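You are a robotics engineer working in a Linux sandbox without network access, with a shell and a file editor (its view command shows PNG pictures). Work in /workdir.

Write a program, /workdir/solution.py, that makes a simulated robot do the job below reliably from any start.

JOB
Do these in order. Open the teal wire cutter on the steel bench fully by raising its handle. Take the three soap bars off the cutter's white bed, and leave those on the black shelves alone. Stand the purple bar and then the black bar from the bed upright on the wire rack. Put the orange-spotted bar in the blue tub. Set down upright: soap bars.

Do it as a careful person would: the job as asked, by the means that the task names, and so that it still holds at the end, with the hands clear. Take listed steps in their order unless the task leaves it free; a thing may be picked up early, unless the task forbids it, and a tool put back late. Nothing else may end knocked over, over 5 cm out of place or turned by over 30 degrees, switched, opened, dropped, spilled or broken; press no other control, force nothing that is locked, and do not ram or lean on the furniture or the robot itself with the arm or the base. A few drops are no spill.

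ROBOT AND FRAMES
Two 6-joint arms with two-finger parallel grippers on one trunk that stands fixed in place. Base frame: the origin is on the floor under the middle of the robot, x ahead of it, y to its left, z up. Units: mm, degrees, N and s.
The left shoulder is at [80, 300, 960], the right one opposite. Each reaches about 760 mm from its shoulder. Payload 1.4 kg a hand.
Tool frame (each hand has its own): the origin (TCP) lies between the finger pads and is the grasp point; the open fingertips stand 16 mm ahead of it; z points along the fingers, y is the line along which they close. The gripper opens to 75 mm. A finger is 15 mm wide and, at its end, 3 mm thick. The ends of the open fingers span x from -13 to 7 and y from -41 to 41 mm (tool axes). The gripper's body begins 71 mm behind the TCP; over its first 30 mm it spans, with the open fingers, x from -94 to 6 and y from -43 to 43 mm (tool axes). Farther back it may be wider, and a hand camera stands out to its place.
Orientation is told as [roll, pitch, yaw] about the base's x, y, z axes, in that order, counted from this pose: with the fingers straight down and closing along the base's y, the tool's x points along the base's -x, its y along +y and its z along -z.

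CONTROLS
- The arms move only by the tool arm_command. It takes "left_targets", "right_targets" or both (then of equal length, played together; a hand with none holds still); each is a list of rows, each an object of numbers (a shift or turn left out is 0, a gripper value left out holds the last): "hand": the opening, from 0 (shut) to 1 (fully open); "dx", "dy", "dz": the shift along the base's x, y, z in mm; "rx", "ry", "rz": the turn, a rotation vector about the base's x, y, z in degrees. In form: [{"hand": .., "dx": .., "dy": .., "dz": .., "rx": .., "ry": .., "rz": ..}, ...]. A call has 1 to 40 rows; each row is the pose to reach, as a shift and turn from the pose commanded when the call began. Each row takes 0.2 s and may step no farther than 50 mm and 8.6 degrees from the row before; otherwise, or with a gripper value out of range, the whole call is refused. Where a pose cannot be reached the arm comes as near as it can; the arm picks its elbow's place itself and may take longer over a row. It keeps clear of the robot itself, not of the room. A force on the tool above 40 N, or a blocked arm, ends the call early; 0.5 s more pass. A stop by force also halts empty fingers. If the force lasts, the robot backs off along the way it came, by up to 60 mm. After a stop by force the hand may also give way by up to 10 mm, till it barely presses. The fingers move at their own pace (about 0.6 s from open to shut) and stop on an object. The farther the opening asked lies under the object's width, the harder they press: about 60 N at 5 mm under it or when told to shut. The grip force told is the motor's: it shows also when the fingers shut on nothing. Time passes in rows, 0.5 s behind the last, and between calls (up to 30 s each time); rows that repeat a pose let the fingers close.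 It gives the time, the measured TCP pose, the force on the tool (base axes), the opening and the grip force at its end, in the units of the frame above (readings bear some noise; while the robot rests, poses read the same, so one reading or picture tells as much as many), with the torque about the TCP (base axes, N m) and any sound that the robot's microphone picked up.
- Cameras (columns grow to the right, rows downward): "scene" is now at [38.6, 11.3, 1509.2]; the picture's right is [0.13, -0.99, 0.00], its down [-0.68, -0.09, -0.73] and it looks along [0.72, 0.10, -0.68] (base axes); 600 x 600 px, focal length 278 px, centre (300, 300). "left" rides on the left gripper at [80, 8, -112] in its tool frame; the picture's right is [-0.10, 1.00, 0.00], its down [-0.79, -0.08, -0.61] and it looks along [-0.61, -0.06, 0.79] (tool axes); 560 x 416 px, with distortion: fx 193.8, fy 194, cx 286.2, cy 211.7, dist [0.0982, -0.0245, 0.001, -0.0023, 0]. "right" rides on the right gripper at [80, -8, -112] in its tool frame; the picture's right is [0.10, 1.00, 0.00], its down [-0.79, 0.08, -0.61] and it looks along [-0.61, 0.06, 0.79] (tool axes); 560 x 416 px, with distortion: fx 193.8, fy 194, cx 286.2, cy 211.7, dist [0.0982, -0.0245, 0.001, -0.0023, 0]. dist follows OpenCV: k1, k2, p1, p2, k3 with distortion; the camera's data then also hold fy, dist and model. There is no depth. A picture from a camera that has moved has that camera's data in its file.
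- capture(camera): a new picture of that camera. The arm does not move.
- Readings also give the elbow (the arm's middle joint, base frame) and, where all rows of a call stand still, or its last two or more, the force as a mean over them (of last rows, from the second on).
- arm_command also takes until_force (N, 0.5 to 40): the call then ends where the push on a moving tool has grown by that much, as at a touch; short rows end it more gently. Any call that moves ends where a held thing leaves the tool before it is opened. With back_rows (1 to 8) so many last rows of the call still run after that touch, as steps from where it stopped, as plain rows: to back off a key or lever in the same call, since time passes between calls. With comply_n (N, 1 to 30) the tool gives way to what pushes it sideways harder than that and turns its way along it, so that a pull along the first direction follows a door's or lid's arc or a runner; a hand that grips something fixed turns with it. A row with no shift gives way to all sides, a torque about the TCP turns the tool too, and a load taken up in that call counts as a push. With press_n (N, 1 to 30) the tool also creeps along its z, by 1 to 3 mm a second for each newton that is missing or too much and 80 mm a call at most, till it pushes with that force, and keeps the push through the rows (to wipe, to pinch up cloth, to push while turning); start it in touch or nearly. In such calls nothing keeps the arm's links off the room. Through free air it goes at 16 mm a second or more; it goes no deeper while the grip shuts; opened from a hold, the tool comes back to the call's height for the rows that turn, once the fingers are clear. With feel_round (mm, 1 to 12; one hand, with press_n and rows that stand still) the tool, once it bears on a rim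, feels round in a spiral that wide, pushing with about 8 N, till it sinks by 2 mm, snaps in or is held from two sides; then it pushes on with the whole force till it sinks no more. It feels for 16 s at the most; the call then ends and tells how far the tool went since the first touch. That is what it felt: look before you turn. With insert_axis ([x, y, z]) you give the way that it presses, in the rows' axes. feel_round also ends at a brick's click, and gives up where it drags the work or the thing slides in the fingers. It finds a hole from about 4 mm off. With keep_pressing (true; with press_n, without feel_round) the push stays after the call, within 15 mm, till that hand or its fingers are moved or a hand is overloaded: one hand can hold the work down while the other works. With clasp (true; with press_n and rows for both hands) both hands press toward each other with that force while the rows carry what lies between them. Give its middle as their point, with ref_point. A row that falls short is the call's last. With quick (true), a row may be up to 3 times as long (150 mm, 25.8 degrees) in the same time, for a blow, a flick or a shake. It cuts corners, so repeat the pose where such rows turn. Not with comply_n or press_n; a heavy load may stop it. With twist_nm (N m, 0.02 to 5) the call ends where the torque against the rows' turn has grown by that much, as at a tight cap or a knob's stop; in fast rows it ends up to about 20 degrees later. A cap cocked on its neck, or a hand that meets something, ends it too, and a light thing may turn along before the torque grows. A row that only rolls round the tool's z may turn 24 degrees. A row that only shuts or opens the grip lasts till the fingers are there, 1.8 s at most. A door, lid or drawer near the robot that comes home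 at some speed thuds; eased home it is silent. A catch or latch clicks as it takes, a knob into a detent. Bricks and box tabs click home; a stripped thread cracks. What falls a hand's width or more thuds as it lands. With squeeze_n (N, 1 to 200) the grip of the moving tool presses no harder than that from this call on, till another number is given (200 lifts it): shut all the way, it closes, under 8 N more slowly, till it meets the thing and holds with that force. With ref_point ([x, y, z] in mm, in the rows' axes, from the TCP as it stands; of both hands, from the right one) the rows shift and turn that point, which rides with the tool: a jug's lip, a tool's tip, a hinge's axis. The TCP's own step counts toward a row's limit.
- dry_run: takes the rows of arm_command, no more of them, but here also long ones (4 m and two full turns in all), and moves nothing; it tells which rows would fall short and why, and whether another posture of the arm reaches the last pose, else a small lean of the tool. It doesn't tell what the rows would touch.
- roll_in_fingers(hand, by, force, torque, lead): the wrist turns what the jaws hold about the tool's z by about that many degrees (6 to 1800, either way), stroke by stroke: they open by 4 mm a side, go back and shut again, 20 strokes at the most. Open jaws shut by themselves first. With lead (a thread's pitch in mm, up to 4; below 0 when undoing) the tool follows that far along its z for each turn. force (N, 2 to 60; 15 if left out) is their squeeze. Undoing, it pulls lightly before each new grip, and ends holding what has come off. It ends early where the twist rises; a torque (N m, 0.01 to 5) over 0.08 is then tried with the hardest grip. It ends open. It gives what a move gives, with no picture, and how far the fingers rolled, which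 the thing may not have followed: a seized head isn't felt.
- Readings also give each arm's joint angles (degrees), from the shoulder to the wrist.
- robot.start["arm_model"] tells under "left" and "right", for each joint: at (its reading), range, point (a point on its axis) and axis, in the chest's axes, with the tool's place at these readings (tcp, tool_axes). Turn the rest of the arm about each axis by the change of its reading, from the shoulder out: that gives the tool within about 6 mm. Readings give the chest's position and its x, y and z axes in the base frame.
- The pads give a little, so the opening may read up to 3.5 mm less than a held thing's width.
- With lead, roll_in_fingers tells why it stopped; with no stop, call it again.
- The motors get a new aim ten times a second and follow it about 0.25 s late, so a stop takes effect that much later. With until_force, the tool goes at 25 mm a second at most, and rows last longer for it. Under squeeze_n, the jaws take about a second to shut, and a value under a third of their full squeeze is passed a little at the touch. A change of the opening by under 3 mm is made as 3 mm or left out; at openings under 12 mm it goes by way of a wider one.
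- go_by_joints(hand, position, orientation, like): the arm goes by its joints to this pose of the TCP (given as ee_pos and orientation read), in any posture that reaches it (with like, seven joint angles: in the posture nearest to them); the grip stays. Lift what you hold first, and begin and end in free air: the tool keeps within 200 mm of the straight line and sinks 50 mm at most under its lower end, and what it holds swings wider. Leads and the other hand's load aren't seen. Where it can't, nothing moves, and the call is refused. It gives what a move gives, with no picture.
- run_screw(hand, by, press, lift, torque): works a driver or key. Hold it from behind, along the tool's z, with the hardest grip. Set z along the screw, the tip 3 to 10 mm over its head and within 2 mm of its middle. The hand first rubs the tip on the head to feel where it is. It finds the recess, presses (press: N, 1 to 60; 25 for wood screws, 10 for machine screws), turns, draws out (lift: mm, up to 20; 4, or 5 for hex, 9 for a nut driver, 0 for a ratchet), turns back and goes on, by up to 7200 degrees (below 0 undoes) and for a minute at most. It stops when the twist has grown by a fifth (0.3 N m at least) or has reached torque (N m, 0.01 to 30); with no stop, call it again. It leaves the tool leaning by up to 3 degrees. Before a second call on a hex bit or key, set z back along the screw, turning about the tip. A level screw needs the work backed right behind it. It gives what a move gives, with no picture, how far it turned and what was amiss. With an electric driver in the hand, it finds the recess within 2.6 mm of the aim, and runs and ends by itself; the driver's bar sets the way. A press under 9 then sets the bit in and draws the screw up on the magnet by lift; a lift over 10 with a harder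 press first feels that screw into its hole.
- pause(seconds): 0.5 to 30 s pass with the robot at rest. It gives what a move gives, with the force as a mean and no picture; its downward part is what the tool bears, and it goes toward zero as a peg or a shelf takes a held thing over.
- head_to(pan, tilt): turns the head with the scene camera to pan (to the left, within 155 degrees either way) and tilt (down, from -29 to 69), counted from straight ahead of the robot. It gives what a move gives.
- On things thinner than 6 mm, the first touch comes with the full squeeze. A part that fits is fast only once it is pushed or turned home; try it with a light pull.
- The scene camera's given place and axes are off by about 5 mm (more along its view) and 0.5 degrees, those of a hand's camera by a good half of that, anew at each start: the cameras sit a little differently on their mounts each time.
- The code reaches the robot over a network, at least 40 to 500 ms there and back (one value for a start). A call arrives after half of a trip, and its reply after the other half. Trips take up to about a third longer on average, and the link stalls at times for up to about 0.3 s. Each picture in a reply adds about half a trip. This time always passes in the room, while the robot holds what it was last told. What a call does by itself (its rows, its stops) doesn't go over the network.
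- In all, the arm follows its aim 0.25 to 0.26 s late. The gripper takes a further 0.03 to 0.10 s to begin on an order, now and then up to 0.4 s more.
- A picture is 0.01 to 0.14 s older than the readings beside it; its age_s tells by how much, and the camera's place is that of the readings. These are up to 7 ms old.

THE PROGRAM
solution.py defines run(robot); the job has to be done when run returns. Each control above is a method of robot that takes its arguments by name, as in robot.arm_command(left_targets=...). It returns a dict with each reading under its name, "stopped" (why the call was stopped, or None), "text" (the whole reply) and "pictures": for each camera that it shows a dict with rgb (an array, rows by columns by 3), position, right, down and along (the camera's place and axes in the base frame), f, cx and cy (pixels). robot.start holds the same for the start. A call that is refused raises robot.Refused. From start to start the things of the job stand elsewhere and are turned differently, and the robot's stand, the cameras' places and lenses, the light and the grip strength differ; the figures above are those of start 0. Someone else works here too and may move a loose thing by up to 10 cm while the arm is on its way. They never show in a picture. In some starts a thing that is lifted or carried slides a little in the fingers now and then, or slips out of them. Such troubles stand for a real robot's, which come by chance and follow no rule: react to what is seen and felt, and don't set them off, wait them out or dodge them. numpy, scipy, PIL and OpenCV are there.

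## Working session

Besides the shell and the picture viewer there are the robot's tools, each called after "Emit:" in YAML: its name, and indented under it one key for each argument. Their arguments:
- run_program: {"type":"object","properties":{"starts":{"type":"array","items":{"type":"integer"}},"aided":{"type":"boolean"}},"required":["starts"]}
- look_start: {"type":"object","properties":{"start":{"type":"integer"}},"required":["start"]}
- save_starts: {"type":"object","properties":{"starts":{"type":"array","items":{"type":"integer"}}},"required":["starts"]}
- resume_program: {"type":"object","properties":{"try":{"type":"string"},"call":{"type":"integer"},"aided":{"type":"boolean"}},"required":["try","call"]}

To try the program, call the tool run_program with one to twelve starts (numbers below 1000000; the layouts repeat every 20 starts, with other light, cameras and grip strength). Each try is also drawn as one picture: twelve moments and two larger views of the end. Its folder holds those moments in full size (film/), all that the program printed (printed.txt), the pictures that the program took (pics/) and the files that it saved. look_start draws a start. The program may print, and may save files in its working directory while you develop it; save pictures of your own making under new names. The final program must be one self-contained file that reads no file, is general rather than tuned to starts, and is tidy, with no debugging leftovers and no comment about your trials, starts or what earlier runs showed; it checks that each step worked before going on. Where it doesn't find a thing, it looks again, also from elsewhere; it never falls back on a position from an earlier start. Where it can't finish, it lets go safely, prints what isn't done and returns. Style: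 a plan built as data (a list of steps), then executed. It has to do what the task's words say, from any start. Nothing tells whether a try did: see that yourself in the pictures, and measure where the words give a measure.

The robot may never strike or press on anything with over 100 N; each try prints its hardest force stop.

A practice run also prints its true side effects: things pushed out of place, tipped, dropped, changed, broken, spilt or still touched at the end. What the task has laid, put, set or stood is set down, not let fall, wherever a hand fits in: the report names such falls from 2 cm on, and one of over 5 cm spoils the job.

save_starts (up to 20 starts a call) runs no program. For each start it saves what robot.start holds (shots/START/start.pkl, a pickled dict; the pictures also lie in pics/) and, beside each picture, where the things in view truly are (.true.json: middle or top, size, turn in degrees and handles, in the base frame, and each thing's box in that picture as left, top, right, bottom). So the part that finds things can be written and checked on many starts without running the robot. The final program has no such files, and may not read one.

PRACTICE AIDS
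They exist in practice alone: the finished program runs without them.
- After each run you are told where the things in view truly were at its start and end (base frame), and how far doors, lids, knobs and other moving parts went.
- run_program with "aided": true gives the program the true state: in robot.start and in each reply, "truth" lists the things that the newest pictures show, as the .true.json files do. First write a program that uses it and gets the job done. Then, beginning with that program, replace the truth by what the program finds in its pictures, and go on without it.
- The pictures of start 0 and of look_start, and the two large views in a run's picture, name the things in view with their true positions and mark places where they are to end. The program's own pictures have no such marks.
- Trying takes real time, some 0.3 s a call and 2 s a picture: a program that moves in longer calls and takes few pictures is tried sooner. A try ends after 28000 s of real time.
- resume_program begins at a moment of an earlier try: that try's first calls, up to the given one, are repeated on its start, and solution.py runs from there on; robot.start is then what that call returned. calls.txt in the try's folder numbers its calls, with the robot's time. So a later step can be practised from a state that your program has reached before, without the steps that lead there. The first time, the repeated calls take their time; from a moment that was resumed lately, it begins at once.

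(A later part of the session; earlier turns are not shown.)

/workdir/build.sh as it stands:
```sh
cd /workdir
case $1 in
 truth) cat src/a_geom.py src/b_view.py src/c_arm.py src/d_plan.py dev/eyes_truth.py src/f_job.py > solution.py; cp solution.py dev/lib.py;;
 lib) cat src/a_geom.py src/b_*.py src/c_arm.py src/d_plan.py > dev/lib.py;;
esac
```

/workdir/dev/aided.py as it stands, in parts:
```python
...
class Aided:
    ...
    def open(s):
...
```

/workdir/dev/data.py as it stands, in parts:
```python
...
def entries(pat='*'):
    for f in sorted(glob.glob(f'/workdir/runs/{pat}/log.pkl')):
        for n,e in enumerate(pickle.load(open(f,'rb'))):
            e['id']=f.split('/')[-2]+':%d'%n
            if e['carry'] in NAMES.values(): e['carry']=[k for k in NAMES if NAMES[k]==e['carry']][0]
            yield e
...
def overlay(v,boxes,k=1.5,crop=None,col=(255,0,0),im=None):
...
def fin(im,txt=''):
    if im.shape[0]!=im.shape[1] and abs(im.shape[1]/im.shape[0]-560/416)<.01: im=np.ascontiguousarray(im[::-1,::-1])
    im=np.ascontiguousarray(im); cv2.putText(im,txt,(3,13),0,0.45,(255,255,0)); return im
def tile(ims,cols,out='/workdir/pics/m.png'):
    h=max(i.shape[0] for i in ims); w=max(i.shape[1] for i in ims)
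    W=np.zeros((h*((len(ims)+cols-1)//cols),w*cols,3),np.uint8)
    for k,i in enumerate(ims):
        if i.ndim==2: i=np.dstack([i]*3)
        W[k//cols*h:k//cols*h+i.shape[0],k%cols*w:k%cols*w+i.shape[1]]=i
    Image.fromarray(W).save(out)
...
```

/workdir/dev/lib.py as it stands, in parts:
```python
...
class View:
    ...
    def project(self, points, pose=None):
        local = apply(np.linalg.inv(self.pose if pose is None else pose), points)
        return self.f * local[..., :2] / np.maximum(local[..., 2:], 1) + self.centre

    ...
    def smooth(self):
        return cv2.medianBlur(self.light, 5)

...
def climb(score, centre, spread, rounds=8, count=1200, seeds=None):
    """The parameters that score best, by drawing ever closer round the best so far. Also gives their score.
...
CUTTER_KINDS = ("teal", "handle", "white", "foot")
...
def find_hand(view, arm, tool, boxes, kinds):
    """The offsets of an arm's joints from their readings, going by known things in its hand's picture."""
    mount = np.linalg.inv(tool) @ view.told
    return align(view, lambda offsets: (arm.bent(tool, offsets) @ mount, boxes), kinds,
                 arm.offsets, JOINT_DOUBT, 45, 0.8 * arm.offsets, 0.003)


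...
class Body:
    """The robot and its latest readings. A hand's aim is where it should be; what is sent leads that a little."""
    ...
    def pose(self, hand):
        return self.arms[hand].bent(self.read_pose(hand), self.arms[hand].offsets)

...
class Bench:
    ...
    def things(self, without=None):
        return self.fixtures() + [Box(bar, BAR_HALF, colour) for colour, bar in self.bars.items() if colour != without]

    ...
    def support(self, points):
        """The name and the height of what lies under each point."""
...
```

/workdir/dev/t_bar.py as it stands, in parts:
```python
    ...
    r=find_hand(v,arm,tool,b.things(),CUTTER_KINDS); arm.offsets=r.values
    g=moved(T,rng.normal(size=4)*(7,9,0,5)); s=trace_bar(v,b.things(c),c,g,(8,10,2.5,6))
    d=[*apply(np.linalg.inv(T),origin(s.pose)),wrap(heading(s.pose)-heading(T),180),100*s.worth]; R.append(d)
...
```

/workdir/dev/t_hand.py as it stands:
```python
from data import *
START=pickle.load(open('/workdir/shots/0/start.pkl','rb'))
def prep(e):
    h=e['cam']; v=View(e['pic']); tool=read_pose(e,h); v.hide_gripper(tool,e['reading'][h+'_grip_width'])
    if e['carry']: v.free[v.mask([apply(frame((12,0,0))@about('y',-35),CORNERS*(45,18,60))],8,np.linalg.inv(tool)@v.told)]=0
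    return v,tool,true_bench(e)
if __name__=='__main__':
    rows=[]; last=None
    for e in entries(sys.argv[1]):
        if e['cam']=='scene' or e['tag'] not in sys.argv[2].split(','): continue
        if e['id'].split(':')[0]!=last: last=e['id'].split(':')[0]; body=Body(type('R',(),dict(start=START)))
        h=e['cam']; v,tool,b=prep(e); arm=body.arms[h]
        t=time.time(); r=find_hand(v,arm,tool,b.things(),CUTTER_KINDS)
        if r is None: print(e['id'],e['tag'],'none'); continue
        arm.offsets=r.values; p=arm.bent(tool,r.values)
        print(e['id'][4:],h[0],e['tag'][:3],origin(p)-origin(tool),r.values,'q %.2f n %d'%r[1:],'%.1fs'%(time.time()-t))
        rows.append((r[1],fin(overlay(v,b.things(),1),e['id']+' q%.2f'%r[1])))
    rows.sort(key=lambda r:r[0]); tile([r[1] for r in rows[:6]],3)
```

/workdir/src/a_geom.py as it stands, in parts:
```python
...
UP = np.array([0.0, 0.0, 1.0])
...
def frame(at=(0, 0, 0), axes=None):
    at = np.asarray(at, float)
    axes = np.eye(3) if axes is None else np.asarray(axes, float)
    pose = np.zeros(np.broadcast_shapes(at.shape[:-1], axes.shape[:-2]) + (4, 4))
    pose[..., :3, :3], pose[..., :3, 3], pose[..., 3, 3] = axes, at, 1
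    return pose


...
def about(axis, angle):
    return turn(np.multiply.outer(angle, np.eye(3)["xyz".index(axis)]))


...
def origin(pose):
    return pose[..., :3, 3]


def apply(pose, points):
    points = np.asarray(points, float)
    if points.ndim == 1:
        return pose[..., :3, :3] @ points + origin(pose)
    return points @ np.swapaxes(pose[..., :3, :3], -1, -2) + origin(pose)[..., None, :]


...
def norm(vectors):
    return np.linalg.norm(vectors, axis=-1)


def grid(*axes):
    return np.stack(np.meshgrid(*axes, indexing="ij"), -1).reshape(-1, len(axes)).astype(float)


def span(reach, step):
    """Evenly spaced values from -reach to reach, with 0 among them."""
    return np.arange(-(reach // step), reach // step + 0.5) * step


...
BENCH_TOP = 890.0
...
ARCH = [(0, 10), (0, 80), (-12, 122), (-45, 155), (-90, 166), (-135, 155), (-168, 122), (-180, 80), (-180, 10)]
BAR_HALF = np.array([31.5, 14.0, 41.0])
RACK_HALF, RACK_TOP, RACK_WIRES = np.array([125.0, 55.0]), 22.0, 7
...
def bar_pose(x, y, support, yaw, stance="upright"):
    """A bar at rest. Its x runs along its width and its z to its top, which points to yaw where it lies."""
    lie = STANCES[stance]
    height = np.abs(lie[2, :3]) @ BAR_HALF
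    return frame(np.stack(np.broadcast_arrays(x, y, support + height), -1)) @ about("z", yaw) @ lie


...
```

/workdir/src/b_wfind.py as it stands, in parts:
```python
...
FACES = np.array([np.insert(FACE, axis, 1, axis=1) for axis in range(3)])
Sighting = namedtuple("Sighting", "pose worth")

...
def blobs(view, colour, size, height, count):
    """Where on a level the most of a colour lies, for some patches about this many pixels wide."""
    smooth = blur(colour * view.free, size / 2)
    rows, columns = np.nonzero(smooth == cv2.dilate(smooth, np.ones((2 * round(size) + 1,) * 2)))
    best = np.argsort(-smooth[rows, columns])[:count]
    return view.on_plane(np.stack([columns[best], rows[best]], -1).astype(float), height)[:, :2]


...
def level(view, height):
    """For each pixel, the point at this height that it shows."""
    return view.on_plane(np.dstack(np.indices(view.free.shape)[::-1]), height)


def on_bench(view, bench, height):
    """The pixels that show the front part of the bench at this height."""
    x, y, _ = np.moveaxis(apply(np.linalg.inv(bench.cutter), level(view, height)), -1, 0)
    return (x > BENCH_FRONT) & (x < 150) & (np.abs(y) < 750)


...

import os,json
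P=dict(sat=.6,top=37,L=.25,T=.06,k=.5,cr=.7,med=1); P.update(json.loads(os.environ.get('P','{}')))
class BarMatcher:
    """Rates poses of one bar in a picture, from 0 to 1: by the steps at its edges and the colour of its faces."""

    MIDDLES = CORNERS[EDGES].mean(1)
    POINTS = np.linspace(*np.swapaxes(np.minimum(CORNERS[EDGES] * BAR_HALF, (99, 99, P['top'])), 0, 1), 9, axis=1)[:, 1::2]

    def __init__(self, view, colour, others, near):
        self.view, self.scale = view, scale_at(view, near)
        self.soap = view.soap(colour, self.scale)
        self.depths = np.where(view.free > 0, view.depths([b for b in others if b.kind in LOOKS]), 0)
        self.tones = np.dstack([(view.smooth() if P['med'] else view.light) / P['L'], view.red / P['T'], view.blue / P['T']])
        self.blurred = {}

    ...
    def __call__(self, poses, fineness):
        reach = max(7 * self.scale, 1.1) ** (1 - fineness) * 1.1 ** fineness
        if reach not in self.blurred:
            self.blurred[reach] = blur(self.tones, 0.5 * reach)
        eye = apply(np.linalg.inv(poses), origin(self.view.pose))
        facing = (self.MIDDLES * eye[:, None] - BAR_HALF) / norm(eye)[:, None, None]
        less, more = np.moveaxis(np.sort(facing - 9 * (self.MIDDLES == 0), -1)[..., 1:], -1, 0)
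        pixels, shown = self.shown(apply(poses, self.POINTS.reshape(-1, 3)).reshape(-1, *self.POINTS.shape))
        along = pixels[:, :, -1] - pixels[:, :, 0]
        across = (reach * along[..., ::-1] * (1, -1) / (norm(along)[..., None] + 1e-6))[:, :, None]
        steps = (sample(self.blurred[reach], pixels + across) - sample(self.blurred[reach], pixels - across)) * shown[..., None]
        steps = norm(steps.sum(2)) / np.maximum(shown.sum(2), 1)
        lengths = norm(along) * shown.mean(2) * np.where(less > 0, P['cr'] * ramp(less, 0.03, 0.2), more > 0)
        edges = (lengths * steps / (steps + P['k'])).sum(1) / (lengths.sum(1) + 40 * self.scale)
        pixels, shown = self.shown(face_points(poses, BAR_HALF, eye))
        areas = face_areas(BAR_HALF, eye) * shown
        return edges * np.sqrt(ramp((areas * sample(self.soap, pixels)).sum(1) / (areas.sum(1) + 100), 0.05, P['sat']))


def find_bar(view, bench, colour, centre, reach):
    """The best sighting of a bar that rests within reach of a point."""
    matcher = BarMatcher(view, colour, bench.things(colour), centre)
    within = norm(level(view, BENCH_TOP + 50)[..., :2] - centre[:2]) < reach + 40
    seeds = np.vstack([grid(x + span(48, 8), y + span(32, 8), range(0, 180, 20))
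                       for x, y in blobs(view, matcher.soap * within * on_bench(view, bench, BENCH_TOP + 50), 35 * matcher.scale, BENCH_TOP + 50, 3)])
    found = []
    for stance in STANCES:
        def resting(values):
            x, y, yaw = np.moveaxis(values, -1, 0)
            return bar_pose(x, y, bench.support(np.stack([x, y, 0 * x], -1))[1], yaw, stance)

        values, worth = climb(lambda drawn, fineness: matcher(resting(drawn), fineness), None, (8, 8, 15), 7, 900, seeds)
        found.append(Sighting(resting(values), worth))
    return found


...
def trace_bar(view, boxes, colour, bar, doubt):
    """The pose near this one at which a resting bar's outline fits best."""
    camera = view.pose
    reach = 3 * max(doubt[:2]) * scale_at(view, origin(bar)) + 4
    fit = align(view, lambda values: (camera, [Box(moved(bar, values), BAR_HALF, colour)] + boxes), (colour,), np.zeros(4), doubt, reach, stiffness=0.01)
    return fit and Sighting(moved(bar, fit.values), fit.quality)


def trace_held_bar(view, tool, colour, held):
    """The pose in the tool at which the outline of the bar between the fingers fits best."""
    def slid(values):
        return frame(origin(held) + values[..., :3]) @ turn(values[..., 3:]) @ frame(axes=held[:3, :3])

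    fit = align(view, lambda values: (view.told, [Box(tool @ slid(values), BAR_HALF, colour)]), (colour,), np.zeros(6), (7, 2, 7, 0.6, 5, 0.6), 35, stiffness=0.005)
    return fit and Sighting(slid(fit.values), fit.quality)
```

```bash
cd /workdir && python3 - <<'E'
p='src/b_wfind.py'; s=open(p).read()
s=s.replace("import os,json\nP=dict(sat=.6,top=37,L=.25,T=.06,k=.5,cr=.7,med=1); P.update(json.loads(os.environ.get('P','{}')))\n","")
s=s.replace("P['sat']","0.6").replace("(99, 99, P['top'])","BAR_HALF - BAR_WAVES * UP").replace("(view.smooth() if P['med'] else view.light) / P['L'], view.red / P['T'], view.blue / P['T']","view.light / 0.25, view.red / 0.05, view.blue / 0.05").replace("P['k']","0.7").replace("P['cr']","0.7")
i=s.index('def find_bar('); j=s.index('def trace_held_bar(')
s=s[:i]+'''    def trace(self, bar, doubt):
        """The best sighting close to a pose, given the doubt in its x, y, z and yaw."""
        def score(drawn, fineness):
            return self(moved(bar, drawn), fineness) - 0.006 * ((drawn / doubt) ** 2).sum(1)

        values, worth = climb(score, np.zeros(4), doubt, 8, 600)
        return Sighting(moved(bar, values), worth)

    def search(self, bench, centre, reach):
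        """The best sighting of the bar at rest within reach of a point."""
        height = BENCH_TOP + 50
        within = (norm((level(self.view, height) - centre)[..., :2]) < reach + 40) & on_bench(self.view, bench, height)
        seeds = np.vstack([grid(x + span(48, 8), y + span(40, 8), range(0, 180, 20))
                           for x, y in blobs(self.view, self.soap * within, 35 * self.scale, height, 3)])
        found = []
        for stance, chance in STANCE_CHANCES.items():
            def resting(values):
                return bar_pose(*values.T[:2], bench.support(values)[1], values.T[2], stance)

            def score(drawn, fineness):
                poses = resting(drawn)
                behind = apply(np.linalg.inv(bench.cutter), origin(poses))[:, 0] > WORK_DEPTH
                return self(poses, fineness) * ~behind - 0.03 * (norm(drawn[:, :2] - centre[:2]) / reach) ** 2

            values, worth = climb(score, None, (8, 8, 15), 7, 900, seeds)
            found.append(Sighting(resting(values), chance * worth))
        return max(found, key=lambda sighting: sighting.worth)


def moved(pose, values):
    """A pose shifted along the base axes and turned about the upright, by the four numbers of each row."""
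    return frame(origin(pose) + values[..., :3]) @ about("z", values[..., 3]) @ frame(axes=pose[:3, :3])


'''+s[j:]
s=s.replace("(areas.sum(1) + 100), 0.05, 0.6))\n\n\n","(areas.sum(1) + 100), 0.05, 0.6))\n\n")
s=s.replace('Sighting = namedtuple','STANCE_CHANCES = {"upright": 1.0, "flat": 0.92, "on edge": 0.88}\nWORK_DEPTH = 100.0   # how far behind the hinge things are looked for\nSighting = namedtuple')
s=s.replace("(x < 150)","(x < WORK_DEPTH + 50)")
open(p,'w').write(s)
p='src/a_geom.py'; s=open(p).read()
s=s.replace("BAR_HALF = np.array([31.5, 14.0, 41.0])","BAR_HALF, BAR_WAVES = np.array([31.5, 14.0, 41.0]), 4.0")
open(p,'w').write(s)
p='dev/t_bar.py'; s=open(p).read()
s=s.replace("s=trace_bar(v,b.things(c),c,g,(8,10,2.5,6))","s=BarMatcher(v,c,b.things(c),origin(g)).trace(g,np.array((7,9,2.5,3)))").replace("(7,9,0,5)","(5,7,0,3)")
open(p,'w').write(s)
E
sh build.sh lib; cd dev; cat > w5.py <<'E'
from t_hand import *
ims=[]
for e in entries('0*'):
    if e['tag']!='tub': continue
    v,tool,b=prep(e); arm=Body(type('R',(),dict(start=START))).arms[e['cam']]
    r=find_hand(v,arm,tool,b.things(),CUTTER_KINDS+('tub',)); print(e['id'],r)
    c=np.clip(v.project(origin(b.tub)[None])[0].astype(int),100,(460,316))
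    im=overlay(v,b.things(),2)[2*c[1]-200:2*c[1]+200,2*c[0]-200:2*c[0]+200]
    m=cv2.resize((255*np.clip(.8+(v.red-v.blue)*1.2,0,1)).astype(np.uint8)[c[1]-100:c[1]+100,c[0]-100:c[0]+100],None,fx=2,fy=2)
    ims+=[fin(im,e['id']),m]
tile(ims[2:10],4)
E
export OMP_NUM_THREADS=1; python3 t_bar.py '0[01][70]*' ; python3 w5.py
```

```text
44 med [-0.7 -1.   1.7 -0.4 61. ] std [3.6 3.  1.2 2.6 3.4] min [-7.  -6.5 -1.4 -6.5 54.4] max [ 8.3  7.2  4.3  5.8 67.1]
true [54.4 55.6 55.7 56.1 56.6 56.6 56.7 57.  57.7 58.6 59.2 59.2]
absent [46.3 45.9 40.1 40.  38.9 35.1 33.9 33.9 33.7 33.3 29.1 28.6]
007_start20:24 Fit(values=array([-0.2, -1.3,  0.8, -0.4,  0.4, -1.3]), quality=np.float64(0.5756215979269794), length=np.float64(1163.9135140715134))
007_start27:45 Fit(values=array([-1. ,  0.9, -0.4,  1.2, -0.5,  2.6]), quality=np.float64(0.5199131171143394), length=np.float64(1755.6442753124518))
010_start22:30 Fit(values=array([ 0. , -1.9,  1.5, -1.9,  1.3,  1.8]), quality=np.float64(0.521882963388333), length=np.float64(1771.6251803860264))
010_start23:47 Fit(values=array([ 0.1, -0.2,  1.1, -0.3,  0.2, -1. ]), quality=np.float64(0.662370099262066), length=np.float64(758.4896967668126))
010_start24:31 Fit(values=array([-1.3, -0.7,  0.5,  0.1, -3.1,  2.7]), quality=np.float64(0.4947099095427072), length=np.float64(1594.0968100490213))
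010_start26:30 Fit(values=array([-0.6, -0.4,  0.6,  0.9, -0.1,  0.4]), quality=np.float64(0.5940225838157478), length=np.float64(1091.9765940296365))
```

View /workdir/pics/m.png

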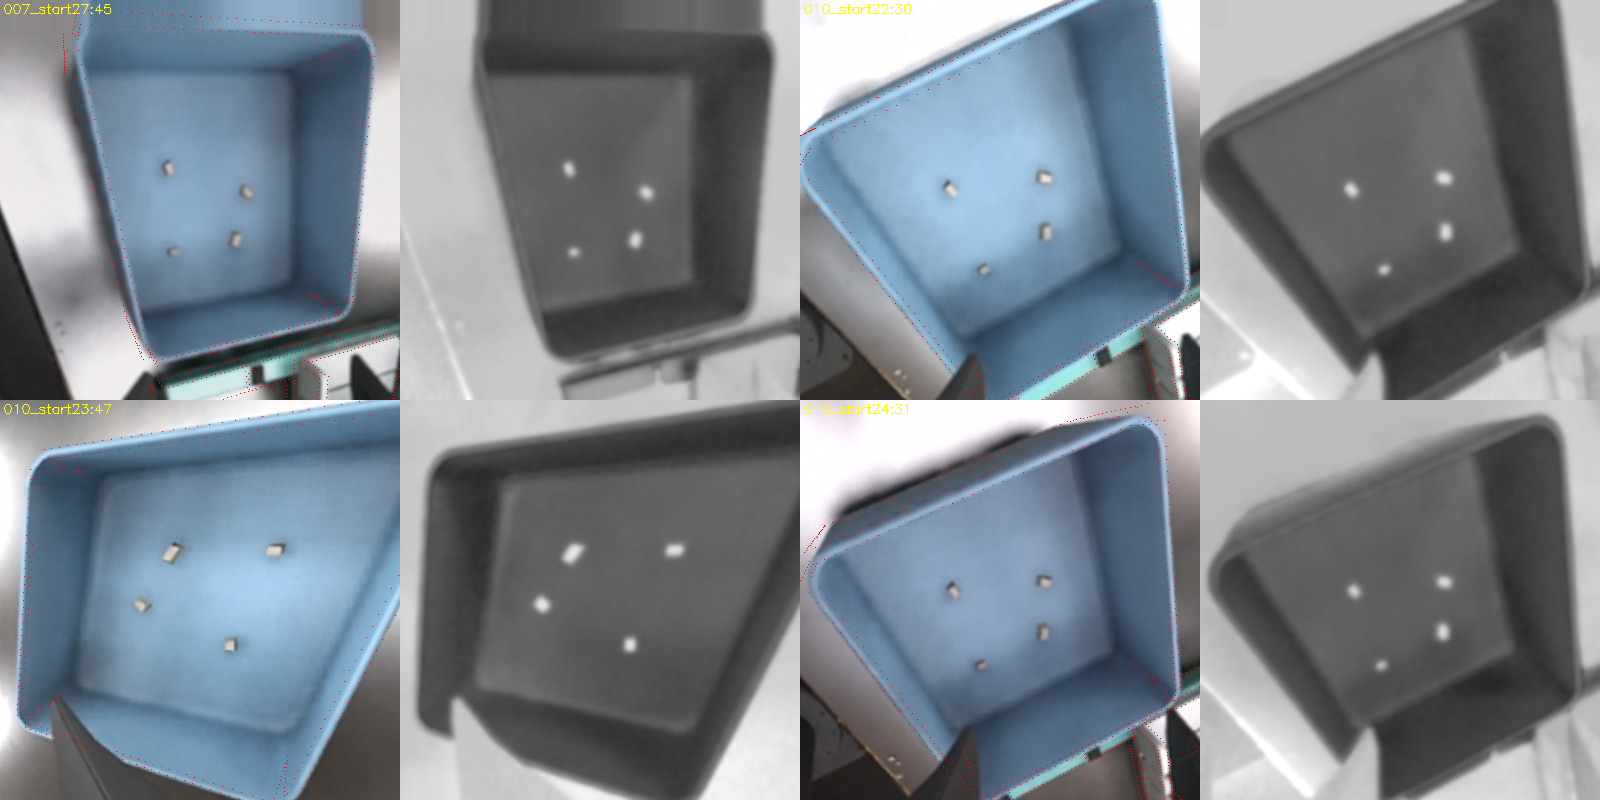

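```bash
cd /workdir; cat build.sh; wc -l src/*.py dev/*.py; cat src/a_geom.py
```

```text
cd /workdir
case $1 in
 truth) cat src/a_geom.py src/b_view.py src/c_arm.py src/d_plan.py dev/eyes_truth.py src/f_job.py > solution.py; cp solution.py dev/lib.py;;
 lib) cat src/a_geom.py src/b_*.py src/c_arm.py src/d_plan.py > dev/lib.py;;
esac
   197 src/a_geom.py
   275 src/b_view.py
   168 src/b_wfind.py
   256 src/c_arm.py
   267 src/d_plan.py
   243 src/f_job.py
   138 dev/aided.py
   232 dev/b_view_old.py
    49 dev/base0.py
    41 dev/bundle.py
    42 dev/data.py
    23 dev/e1.py
    47 dev/e2.py
    20 dev/e3.py
    61 dev/eyes_truth.py
   163 dev/fit0.py
    49 dev/kin0.py
     9 dev/layouts.py
  1163 dev/lib.py
    16 dev/mont.py
    31 dev/plan_all.py
    17 dev/t_bar.py
    15 dev/t_bars.py
     8 dev/t_cutter.py
    18 dev/t_hand.py
    12 dev/t_held.py
    24 dev/t_scene.py
    30 dev/vis0.py
    80 dev/w1.py
    35 dev/w2.py
    22 dev/w3.py
    12 dev/w4.py
    11 dev/w5.py
    12 dev/zoom.py
  3786 total
"""Open the soap cutter, stand two of its bars on the rack and the third in the tub.

Lengths are in mm, angles in degrees, and poses are 4 x 4 matrices in the base frame.
"""
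import copy
import itertools
import math
from collections import Counter, namedtuple
from functools import partial

import cv2
import numpy as np
from scipy.optimize import least_squares
from scipy.spatial.transform import Rotation

HANDS = ("left", "right")
UP = np.array([0.0, 0.0, 1.0])


class Trouble(Exception):
    """A step did not go as planned."""


# ---------------------------------------------------------------- poses and boxes

def frame(at=(0, 0, 0), axes=None):
    at = np.asarray(at, float)
    axes = np.eye(3) if axes is None else np.asarray(axes, float)
    pose = np.zeros(np.broadcast_shapes(at.shape[:-1], axes.shape[:-2]) + (4, 4))
    pose[..., :3, :3], pose[..., :3, 3], pose[..., 3, 3] = axes, at, 1
    return pose


def turn(vector):
    """The pose that turns by a rotation vector."""
    vector = np.radians(np.array(vector, float))
    axes = Rotation.from_rotvec(vector.reshape(-1, 3)).as_matrix()
    return frame(axes=axes.reshape(vector.shape[:-1] + (3, 3)))


def about(axis, angle):
    return turn(np.multiply.outer(angle, np.eye(3)["xyz".index(axis)]))


def turn_between(a, b):
    """The rotation vector, in base axes, that takes pose a's axes to pose b's."""
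    return np.degrees(Rotation.from_matrix(b[..., :3, :3] @ np.swapaxes(a[..., :3, :3], -1, -2)).as_rotvec())


def origin(pose):
    return pose[..., :3, 3]


def apply(pose, points):
    points = np.asarray(points, float)
    if points.ndim == 1:
        return pose[..., :3, :3] @ points + origin(pose)
    return points @ np.swapaxes(pose[..., :3, :3], -1, -2) + origin(pose)[..., None, :]


def shifted(pose, by):
    return frame(by) @ pose


def heading(pose):
    return np.degrees(np.arctan2(pose[..., 1, 0], pose[..., 0, 0]))


def norm(vectors):
    return np.linalg.norm(vectors, axis=-1)


def grid(*axes):
    return np.stack(np.meshgrid(*axes, indexing="ij"), -1).reshape(-1, len(axes)).astype(float)


def span(reach, step):
    """Evenly spaced values from -reach to reach, with 0 among them."""
    return np.arange(-(reach // step), reach // step + 0.5) * step


FINGERS_DOWN = frame(axes=np.diag([-1.0, 1.0, -1.0]))


def tool_pose(at, yaw, tilt, spin=0):
    """A tool that leans forward by tilt from straight down, then spins about its fingers."""
    return frame(at) @ about("z", yaw) @ about("y", -np.asarray(tilt, float)) @ FINGERS_DOWN @ about("z", spin)


Box = namedtuple("Box", "pose half kind")
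CORNERS = grid((-1, 1), (-1, 1), (-1, 1))


def box(pose, low, high, kind):
    low, high = np.array(low, float), np.array(high, float)
    return Box(pose @ frame((low + high) / 2), np.abs(high - low) / 2, kind)


def stack(boxes):
    return np.array([b.pose for b in boxes]), np.array([b.half for b in boxes])


def gap(boxes, points):
    """Each point's distance to the nearest box."""
    flat = points.reshape(-1, 3).astype(np.float32)
    nearest = np.full(len(flat), np.inf, np.float32)
    for b in boxes:
        local = (flat - origin(b.pose).astype(np.float32)) @ b.pose[:3, :3].astype(np.float32)
        beyond = np.maximum(np.abs(local) - b.half.astype(np.float32), 0)
        nearest = np.minimum(nearest, np.einsum("ij,ij->i", beyond, beyond))
    return np.sqrt(nearest).reshape(points.shape[:-1])


def cast(boxes, eye, rays):
    """The box that each ray meets first (-1 for none), and how far away."""
    first, depth = np.full(len(rays), -1), np.full(len(rays), np.inf)
    for n, b in enumerate(boxes):
        start = (eye - origin(b.pose)) @ b.pose[:3, :3]
        way = (rays @ b.pose[:3, :3]).T + 1e-12
        a, c = ((-b.half - start)[:, None] / way, (b.half - start)[:, None] / way)
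        enter, leave = np.minimum(a, c).max(0), np.maximum(a, c).min(0)
        hit = (enter <= leave) & (enter > 0) & (enter < depth)
        first[hit], depth[hit] = n, enter[hit]
    return first, depth


# ---------------------------------------------------------------- shapes of the things

BENCH_TOP = 890.0
BENCH_FRONT = -335.0                     # from the cutter's hinge
BED_TOP, HINGE_HEIGHT = 33.0, 41.0
HANDLE = np.array([-244.4, 0.0, 68.2])   # from the hinge, with the cutter shut
HANDLE_OPENING, HANDLE_RELEASE = 50.0, 30.0
ARCH = [(0, 10), (0, 80), (-12, 122), (-45, 155), (-90, 166), (-135, 155), (-168, 122), (-180, 80), (-180, 10)]
BAR_HALF, BAR_WAVES = np.array([31.5, 14.0, 41.0]), 4.0
RACK_HALF, RACK_TOP, RACK_WIRES = np.array([125.0, 55.0]), 22.0, 7
TUB_HALF, TUB_RIM, TUB_FLOOR, TUB_SLANT = 75.0, 80.0, 4.0, 4.0


def hinge(cutter, angle):
    return cutter @ frame((0, 0, HINGE_HEIGHT)) @ about("y", angle)


def cutter_boxes(cutter, angle):
    """The cutter, from the point of the bench under the middle of its hinge."""
    lid = hinge(cutter, angle)
    parts = [
        box(cutter, (-138, -175, 7), (-113, 175, 22), "teal"),
        box(cutter, (-130, -181, 23), (-19, 181, BED_TOP), "white"),
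        box(cutter, (-138, -181, 23), (-130, 181, 63.5), "white"),
        box(lid, (-12, -187, -12), (12, 187, 12), "teal"),
        box(lid, (-192, -182, -12), (-168, 182, 12), "teal"),
        box(lid, HANDLE - (7, 174, 7), HANDLE + (7, 174, 7), "handle"),
        box(lid, (-220, -148, 12), (-170, 158, 26), "pegs"),
        box(lid, (-186, -142, -22), (-174, 153, -12), "wires"),
        box(lid, (-174, -138, -20), (-12, 149, -13), "wires"),
    ]
    for side in (-1, 1):
        parts += [
            box(cutter, (-258, side * 162.5, 6), (10, side * 187.5, 22), "teal"),
            box(cutter, (-265, side * 162.5, 4), (-258, side * 187.5, 22), "foot"),
            box(cutter, (-186, side * 167, 22), (-174, side * 183, 27), "foot"),
            box(lid, (-238, side * 161, 61.7), (-190, side * 174, 74.7), "teal"),
        ]
        for (x0, z0), (x1, z1) in zip(ARCH, ARCH[1:]):
            piece = lid @ frame((x0, side * 167, z0)) @ about("y", -math.degrees(math.atan2(z1 - z0, x1 - x0)))
            parts.append(box(piece, (0, -11, -11), (math.hypot(x1 - x0, z1 - z0), 11, 11), "arch"))
    return parts


def tub_boxes(tub):
    rims = [tub @ about("z", a) @ frame((TUB_HALF, 0, TUB_RIM)) @ about("y", TUB_SLANT) for a in (0, 90, 180, 270)]
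    inner = TUB_HALF - 7
    return ([box(rim, (-4, -inner, -TUB_RIM), (0, inner, 0), "tub") for rim in rims]
            + [box(tub, (-inner, -inner, 0), (inner, inner, TUB_FLOOR), "floor")])


def rack_box(rack):
    return box(rack, (*-RACK_HALF, 0), (*RACK_HALF, RACK_TOP), "rack")


STANCES = {"upright": np.eye(4), "flat": about("x", -90) @ about("y", 90), "on edge": about("y", 90)}


def bar_pose(x, y, support, yaw, stance="upright"):
    """A bar at rest. Its x runs along its width and its z to its top, which points to yaw where it lies."""
    lie = STANCES[stance]
    height = np.abs(lie[2, :3]) @ BAR_HALF
    return frame(np.stack(np.broadcast_arrays(x, y, support + height), -1)) @ about("z", yaw) @ lie


def bar_foot(bar):
    return origin(bar)[..., 2] - np.abs(bar[..., 2, :3]) @ BAR_HALF


def is_upright(bar):
    return bar[2, 2] > 0.9
```

```bash
cd /workdir; cat src/b_view.py
```

```text
# ---------------------------------------------------------------- pictures

FINGER_HULL = np.array([(2, 0, 19), (2, 3, 19), (-8, 0, 17), (-8, 3, 17), (-22, 0, 6), (-57, 0, -40), (-57, 0, -68),
                        (-57, 27, -68), (3, 0, -68), (3, 27, -68), (0, 27, -42)], float)
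PALM_HULLS = [grid((-60, 6), (-43, 43), (-92, -62)), grid((-60, -14), (-30, 30), (-150, -90))]
EDGES = np.array([(i, j) for i in range(8) for j in range(i) if bin(i ^ j).count("1") == 1])


def blur(image, sigma):
    return cv2.GaussianBlur(np.asarray(image, np.float32), (0, 0), sigma)


def ramp(values, low, high):
    return np.clip((values - low) / (high - low), 0, 1)


def sample(image, pixels):
    """The image at these positions, and 0 beyond its border."""
    flat = pixels.reshape(-1, 2).astype(np.float32)
    padded = np.concatenate([flat, np.zeros((-len(flat) % 2000 + 2000, 2), np.float32)]).reshape(-1, 2000, 2)
    values = cv2.remap(np.asarray(image, np.float32), padded, None, cv2.INTER_LINEAR)
    return values.reshape((-1,) + image.shape[2:])[:len(flat)].reshape(pixels.shape[:-1] + image.shape[2:])


class View:
    """A picture without distortion, the pose of its camera, and which of its pixels are free of the robot."""

    def __init__(self, picture):
        self.f, self.centre = picture["f"], np.array([picture["cx"], picture["cy"]], float)
        u, _, v = np.linalg.svd(np.array([picture["right"], picture["down"], picture["along"]], float).T)
        self.pose = self.told = frame(picture["position"], u @ v)
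        self.rgb = np.asarray(picture["rgb"], np.float32)
        self.free = np.ones(self.rgb.shape[:2], np.float32)
        if "dist" in picture:
            lens, pinhole = (np.array([[self.f, 0, self.centre[0]], [0, fy, self.centre[1]], [0, 0, 1]])
                             for fy in (picture["fy"], self.f))
            maps = cv2.initUndistortRectifyMap(lens, np.array(picture["dist"], float), None, pinhole,
                                               self.free.shape[::-1], cv2.CV_32FC1)
            self.rgb = cv2.remap(self.rgb, *maps, cv2.INTER_LINEAR, borderMode=cv2.BORDER_REPLICATE)
            self.free = cv2.remap(self.free, *maps, cv2.INTER_NEAREST)
        logs = np.log(blur(self.rgb, 0.7) + 12)
        tints = logs[..., (0, 2)] - logs[..., 1:2]
        self.red, self.blue = np.moveaxis(tints - np.median(tints[self.free > 0], 0), -1, 0)
        self.light = logs.mean(-1)

    def project(self, points, pose=None):
        local = apply(np.linalg.inv(self.pose if pose is None else pose), points)
        return self.f * local[..., :2] / np.maximum(local[..., 2:], 1) + self.centre

    def rays(self, pixels):
        local = np.concatenate([(pixels - self.centre) / self.f, np.ones(pixels.shape[:-1] + (1,))], -1)
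        return (local / norm(local)[..., None]) @ self.pose[:3, :3].T

    def on_plane(self, pixels, height):
        rays = self.rays(pixels)
        return origin(self.pose) + rays * (height - self.pose[2, 3]) / np.minimum(rays[..., 2:], -1e-3)

    def mask(self, hulls, grow=0, pose=None):
        """The pixels that these convex solids cover."""
        covered = np.zeros(self.free.shape, np.uint8)
        for hull in hulls:
            pixels = np.clip(self.project(hull, pose), -5000, 5000)
            cv2.fillConvexPoly(covered, cv2.convexHull(np.round(pixels).astype(np.int32)), 1)
        return cv2.dilate(covered, cv2.getStructuringElement(cv2.MORPH_ELLIPSE, (2 * grow + 1,) * 2)) > 0

    def hide_gripper(self, tool, opening):
        finger = FINGER_HULL + (0, opening / 2, 0)
        self.free[self.mask([finger, finger * (1, -1, 1)] + PALM_HULLS, 6, np.linalg.inv(tool) @ self.told)] = 0

    def hide_balls(self, centres, radii):
        depths = apply(np.linalg.inv(self.pose), centres)[:, 2]
        self.free[self.mask([c + 0.9 * r * CORNERS for c, r, d in zip(centres, radii, depths) if d > 2 * r], 3)] = 0

    def depths(self, boxes):
        """How far each pixel's ray goes before it meets a box."""
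        depths = np.full(self.free.shape, 9999, np.float32)
        for b in boxes:
            rows, columns = np.nonzero(self.mask([apply(b.pose, CORNERS * b.half)], 1))
            reached = cast([b], origin(self.pose), self.rays(np.stack([columns, rows], -1)))[1]
            depths[rows, columns] = np.minimum(depths[rows, columns], reached)
        return depths

    def neutral(self):
        return ramp(np.hypot(self.red, self.blue), 0.16, 0.08)

    def smooth(self):
        return cv2.medianBlur(self.light, 5)

    def soap(self, colour, scale):
        """How much each pixel looks like the bar of this colour, at so many pixels to the mm."""
        if colour == "purple":
            return ramp(self.red + self.blue, 0.03, 0.1) * ramp(self.red, -0.01, 0.03)
        if colour == "orange":
            return ramp(-self.blue, 0.05, 0.13) * ramp(self.red, -0.03, 0.01)
        around = cv2.morphologyEx(self.smooth(), cv2.MORPH_CLOSE, np.ones((2 * round(45 * scale) + 1,) * 2))
        marbling = blur(np.abs(self.light - blur(self.light, 1.5)), 1.5)
        return ramp(around - self.smooth(), 0.1, 0.35) * ramp(marbling, 0.012, 0.03) * self.neutral()

    def teal(self):
        return ramp(-self.red, 0.12, 0.36) * ramp(-self.red * 0.45 - self.blue, -0.02, 0.08) * ramp(self.blue - self.red * 0.6, 0, 0.08)

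    def tub_blue(self):
        return ramp(self.blue - self.red, 0.15, 0.4) * ramp(self.blue + self.red * 0.4, -0.02, 0.06) * ramp(-self.red, 0.02, 0.1)


def climb(score, centre, spread, rounds=8, count=1200, seeds=None):
    """The parameters that score best, by drawing ever closer round the best so far. Also gives their score.

    score(parameters, fineness) rates many at once; fineness grows from 0 to 1.
    """
    random = np.random.default_rng(0)
    spread = np.asarray(spread, float)
    drawn = centre + spread * random.normal(size=(3 * count, len(spread))) if seeds is None else seeds
    for fineness in np.r_[np.linspace(0, 1, rounds - 2), 1, 1]:
        scores = score(drawn, fineness)
        order = np.argsort(-scores)[:count // 30]
        best, top = drawn[order], scores[order[0]]
        scatter = np.cov(best.T) * 0.6 + np.diag((spread * (0.012 + 0.1 * (1 - fineness))) ** 2)
        steps = random.multivariate_normal(0 * spread, scatter, count) * random.uniform(0.2, 1.4, (count, 1))
        drawn = np.concatenate([best, best[random.integers(len(best), size=count)] + steps])
    return best[0], top


LOOKS = {"teal": "teal", "handle": "teal", "arch": "teal", "tub": "blue", "floor": "blue", "white": "white", "foot": "black",
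         "purple": "purple", "black": "black", "orange": "orange"}


class Outline:
    """The edges at which boxes should stand out in a picture, and how well the picture shows an edge beside each."""

    def __init__(self, view, boxes, reach, kinds):
        solid = [b for b in boxes if b.kind in LOOKS]
        eye, found = origin(view.pose), []
        for n, b in enumerate(solid):
            for start, end in apply(b.pose, CORNERS * b.half)[EDGES] if b.kind in kinds else ():
                count = math.ceil(norm(end - start) / 6)
                way = (end - start) / count
                found += [[n, *(start + (k + 0.5) * way), *way] for k in range(count)]
        parts, points, ways = np.split(np.array(found), (1, 4), axis=1)
        pixels = view.project(points)
        along = view.project(points + ways) - pixels
        lengths = norm(along) + 1e-9
        along /= lengths[:, None]
        across = along[:, ::-1] * (1, -1)
        sides = np.array([cast(solid, eye, view.rays(pixels + step * across))[0] for step in (-1.2, 1.2)])
        looks = np.array([LOOKS[b.kind] for b in solid] + ["other"])[sides]
        keep = (looks[0] != looks[1]) & (sides == parts.T).any(0) & (sample(view.free, pixels) > 0.9)
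        keep &= (cast(solid, eye, view.rays(pixels))[1] > norm(points - eye) - 2) & ((points - eye) @ view.pose[:3, 2] > 30)
        self.points, self.pixels, self.across, self.reach = points[keep], pixels[keep], across[keep], reach
        self.parts, self.weights = [solid[int(n)] for n in parts[keep, 0]], np.minimum(lengths[keep], 8)
        self.profiles = self.profile(view, along[keep], looks[:, keep]) if keep.any() else None
        self.blurred = {}

    def profile(self, view, along, looks):
        """For each point, in half pixels across its edge: how sharp a step lies there, and with the right colours."""
        lines = (self.pixels[:, None, None] + span(self.reach + 3, 0.5)[:, None, None] * self.across[:, None, None]
                 + np.array([-3, -1, 1, 3])[:, None] * along[:, None, None])
        tones = sample(np.dstack([view.light / 0.3, view.red / 0.16, view.blue / 0.16]), lines).mean(2)
        step = norm(tones[:, 8:-4] - tones[:, 4:-8]).astype(np.float32)
        sharp = np.tanh(1.5 * step) * (step / (cv2.dilate(step, np.ones((1, 9))) + 1e-3)) ** 4
        hues = sample(np.dstack([view.teal(), view.tub_blue()]), lines).mean(2)
        wanted = np.stack([(looks[0] == hue) * 1.0 - (looks[1] == hue) for hue in ("teal", "blue")], -1)
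        agreement = np.clip(2 * ((hues[:, :-12] - hues[:, 12:]) * wanted[:, None]).sum(-1), -1 / 3, 1)
        fits = sharp * np.where(wanted.any(1)[:, None], 0.25 + 0.75 * agreement, 0.7)
        free = cv2.erode(sample(view.free, lines).min(2), np.ones((1, 13)))[:, 6:-6]
        return np.where(free > 0.9, fits, 0.15).astype(np.float32)

    def score(self, pixels, slack):
        """How well the points fit at these places, from 0 to 1, allowing them some pixels of slack."""
        if slack not in self.blurred:
            wide = cv2.dilate(self.profiles, np.ones((1, 2 * round(slack) + 1)))
            self.blurred[slack] = cv2.GaussianBlur(wide, (8 * math.ceil(slack) + 1, 1), 1.2 * slack)
        off = np.einsum("...ij,ij->...i", pixels - self.pixels, self.across)
        fits = sample(self.blurred[slack], np.stack([2 * (off + self.reach), 0 * off + np.arange(len(self.pixels))], -1))
        return fits @ self.weights / self.weights.sum()


Fit = namedtuple("Fit", "values quality length")


def align(view, scene, kinds, start, doubt, reach, expected=None, stiffness=0.002):
    """Adjust values until the outline of a scene lies on the edges of the picture. None if too little is in view.

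    scene(values) gives the camera's pose and the boxes, also for many rows of values at once. The search
    goes a few times doubt round start, and up to reach pixels; straying from expected costs a little.
    """
    values, expected = np.array(start, float), np.array(start if expected is None else expected, float)
    for share in (1, 0.5, 0.2):
        view.pose, boxes = scene(values)
        edges = Outline(view, boxes, max(round(share * reach), 5), kinds)
        if len(edges.points) < 8:
            return None
        owners = np.array([[b is part for b in boxes].index(True) for part in edges.parts])
        local = np.array([apply(np.linalg.inv(b.pose), p) for b, p in zip(edges.parts, edges.points)])

        def score(drawn, fineness):
            camera, moved = scene(drawn)
            points = np.empty((len(drawn), len(local), 3))
            for n in np.unique(owners):
                points[:, owners == n] = apply(moved[n].pose, local[owners == n])
            slack = max(share * reach / 9, 1.2) ** (1 - fineness) * 0.8 ** fineness
            return edges.score(view.project(points, camera), slack) - stiffness * (((drawn - expected) / doubt) ** 2).sum(1)

        values, quality = climb(score, values, share * np.asarray(doubt), 9, 90 * len(values) + 300)
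    view.pose = scene(values)[0]
    return Fit(values, quality, edges.weights.sum())


# ---------------------------------------------------------------- finding the cutter

CUTTER_KINDS = ("teal", "handle", "white", "foot")


def nudged(pose, change):
    """A pose shifted and turned in its own axes by the six numbers of each change."""
    return pose @ frame(change[..., :3]) @ turn(change[..., 3:6])


def standing(parameters):
    """Poses on the bench from x, y and yaw."""
    x, y, yaw = np.moveaxis(parameters[..., :3], -1, 0)
    return frame(np.stack([x, y, 0 * x + BENCH_TOP], -1)) @ about("z", yaw)


def rough_cutter(view):
    """The cutter's x, y, yaw and opening angle that put the most of its teal beams on teal."""
    teal = view.teal() * view.free
    if teal.sum() < 200:
        return None
    middle = view.on_plane(np.array(cv2.minMaxLoc(blur(teal, 35))[3], float), BENCH_TOP + 130)
    fixed = [((-136, -160, 14), (-136, 160, 14)), ((0, -170, 50), (0, 170, 50))]
    fixed += [((-250, side, 16), (-150, side, 16)) for side in (-175, 175)]
    lid = [((-180, -175, 0), (-180, 175, 0)), (HANDLE - (0, 170, 0), HANDLE + (0, 170, 0))]
    lid += [((x0, side, z0), (x1, side, z1)) for (x0, z0), (x1, z1) in zip(ARCH, ARCH[1:]) for side in (-167, 167)]
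    beams = [np.linspace(a, b, 2 + int(math.dist(a, b) / 22))[1:] for a, b in fixed + lid]
    swings = np.concatenate([np.full(len(beam), n >= len(fixed)) for n, beam in enumerate(beams)])
    points = np.concatenate(beams) + np.outer(swings, HINGE_HEIGHT * UP)

    def score(drawn, fineness):
        sigma = 3.5 - 2.3 * fineness
        covered = np.minimum(sample(blur(teal, sigma), view.project(place_cutter(points, swings, drawn))) * sigma, 1)
        return covered[:, swings].mean(1) + covered[:, ~swings].mean(1) - (np.abs(drawn[:, 3] - 44) > 48)

    seeds = grid(middle[0] + 40 + span(120, 12), middle[1] + span(84, 12), span(32, 8), np.arange(6, 90, 8))
    return climb(score, None, (20, 20, 8, 10), 7, 1800, seeds)[0]


def place_cutter(points, swings, parameters):
    """Points of the shut cutter, some of which swing with the lid, for each x, y, yaw and opening angle."""
    cutter = standing(parameters)
    lid = hinge(cutter, parameters[..., 3]) @ frame(-HINGE_HEIGHT * UP)
    return np.where(swings[:, None], apply(lid, points), apply(cutter, points))


CAMERA_DOUBT = (4, 4, 7, 0.45, 0.45, 0.45)
JOINT_DOUBT = np.array([0.8, 1.3, 1.7, 2.2, 2.5, 2.5])


def find_cutter(view, others=()):
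    """The cutter's pose and opening angle, or None. Corrects the pose of the scene camera on the way."""
    def scene(values):
        return nudged(view.told, values[..., 4:]), cutter_boxes(standing(values), values[..., 3]) + list(others)

    guess = rough_cutter(view)
    fit = None if guess is None else align(view, scene, CUTTER_KINDS, np.r_[guess, np.zeros(6)], (12, 10, 3, 4, *CAMERA_DOUBT), 10, stiffness=0.004)
    return fit and (standing(fit.values), fit.values[3], fit.quality)


def find_hand(view, arm, tool, boxes, kinds):
    """The offsets of an arm's joints from their readings, going by known things in its hand's picture."""
    mount = np.linalg.inv(tool) @ view.told
    return align(view, lambda offsets: (arm.bent(tool, offsets) @ mount, boxes), kinds,
                 arm.offsets, JOINT_DOUBT, 45, 0.8 * arm.offsets, 0.003)
```

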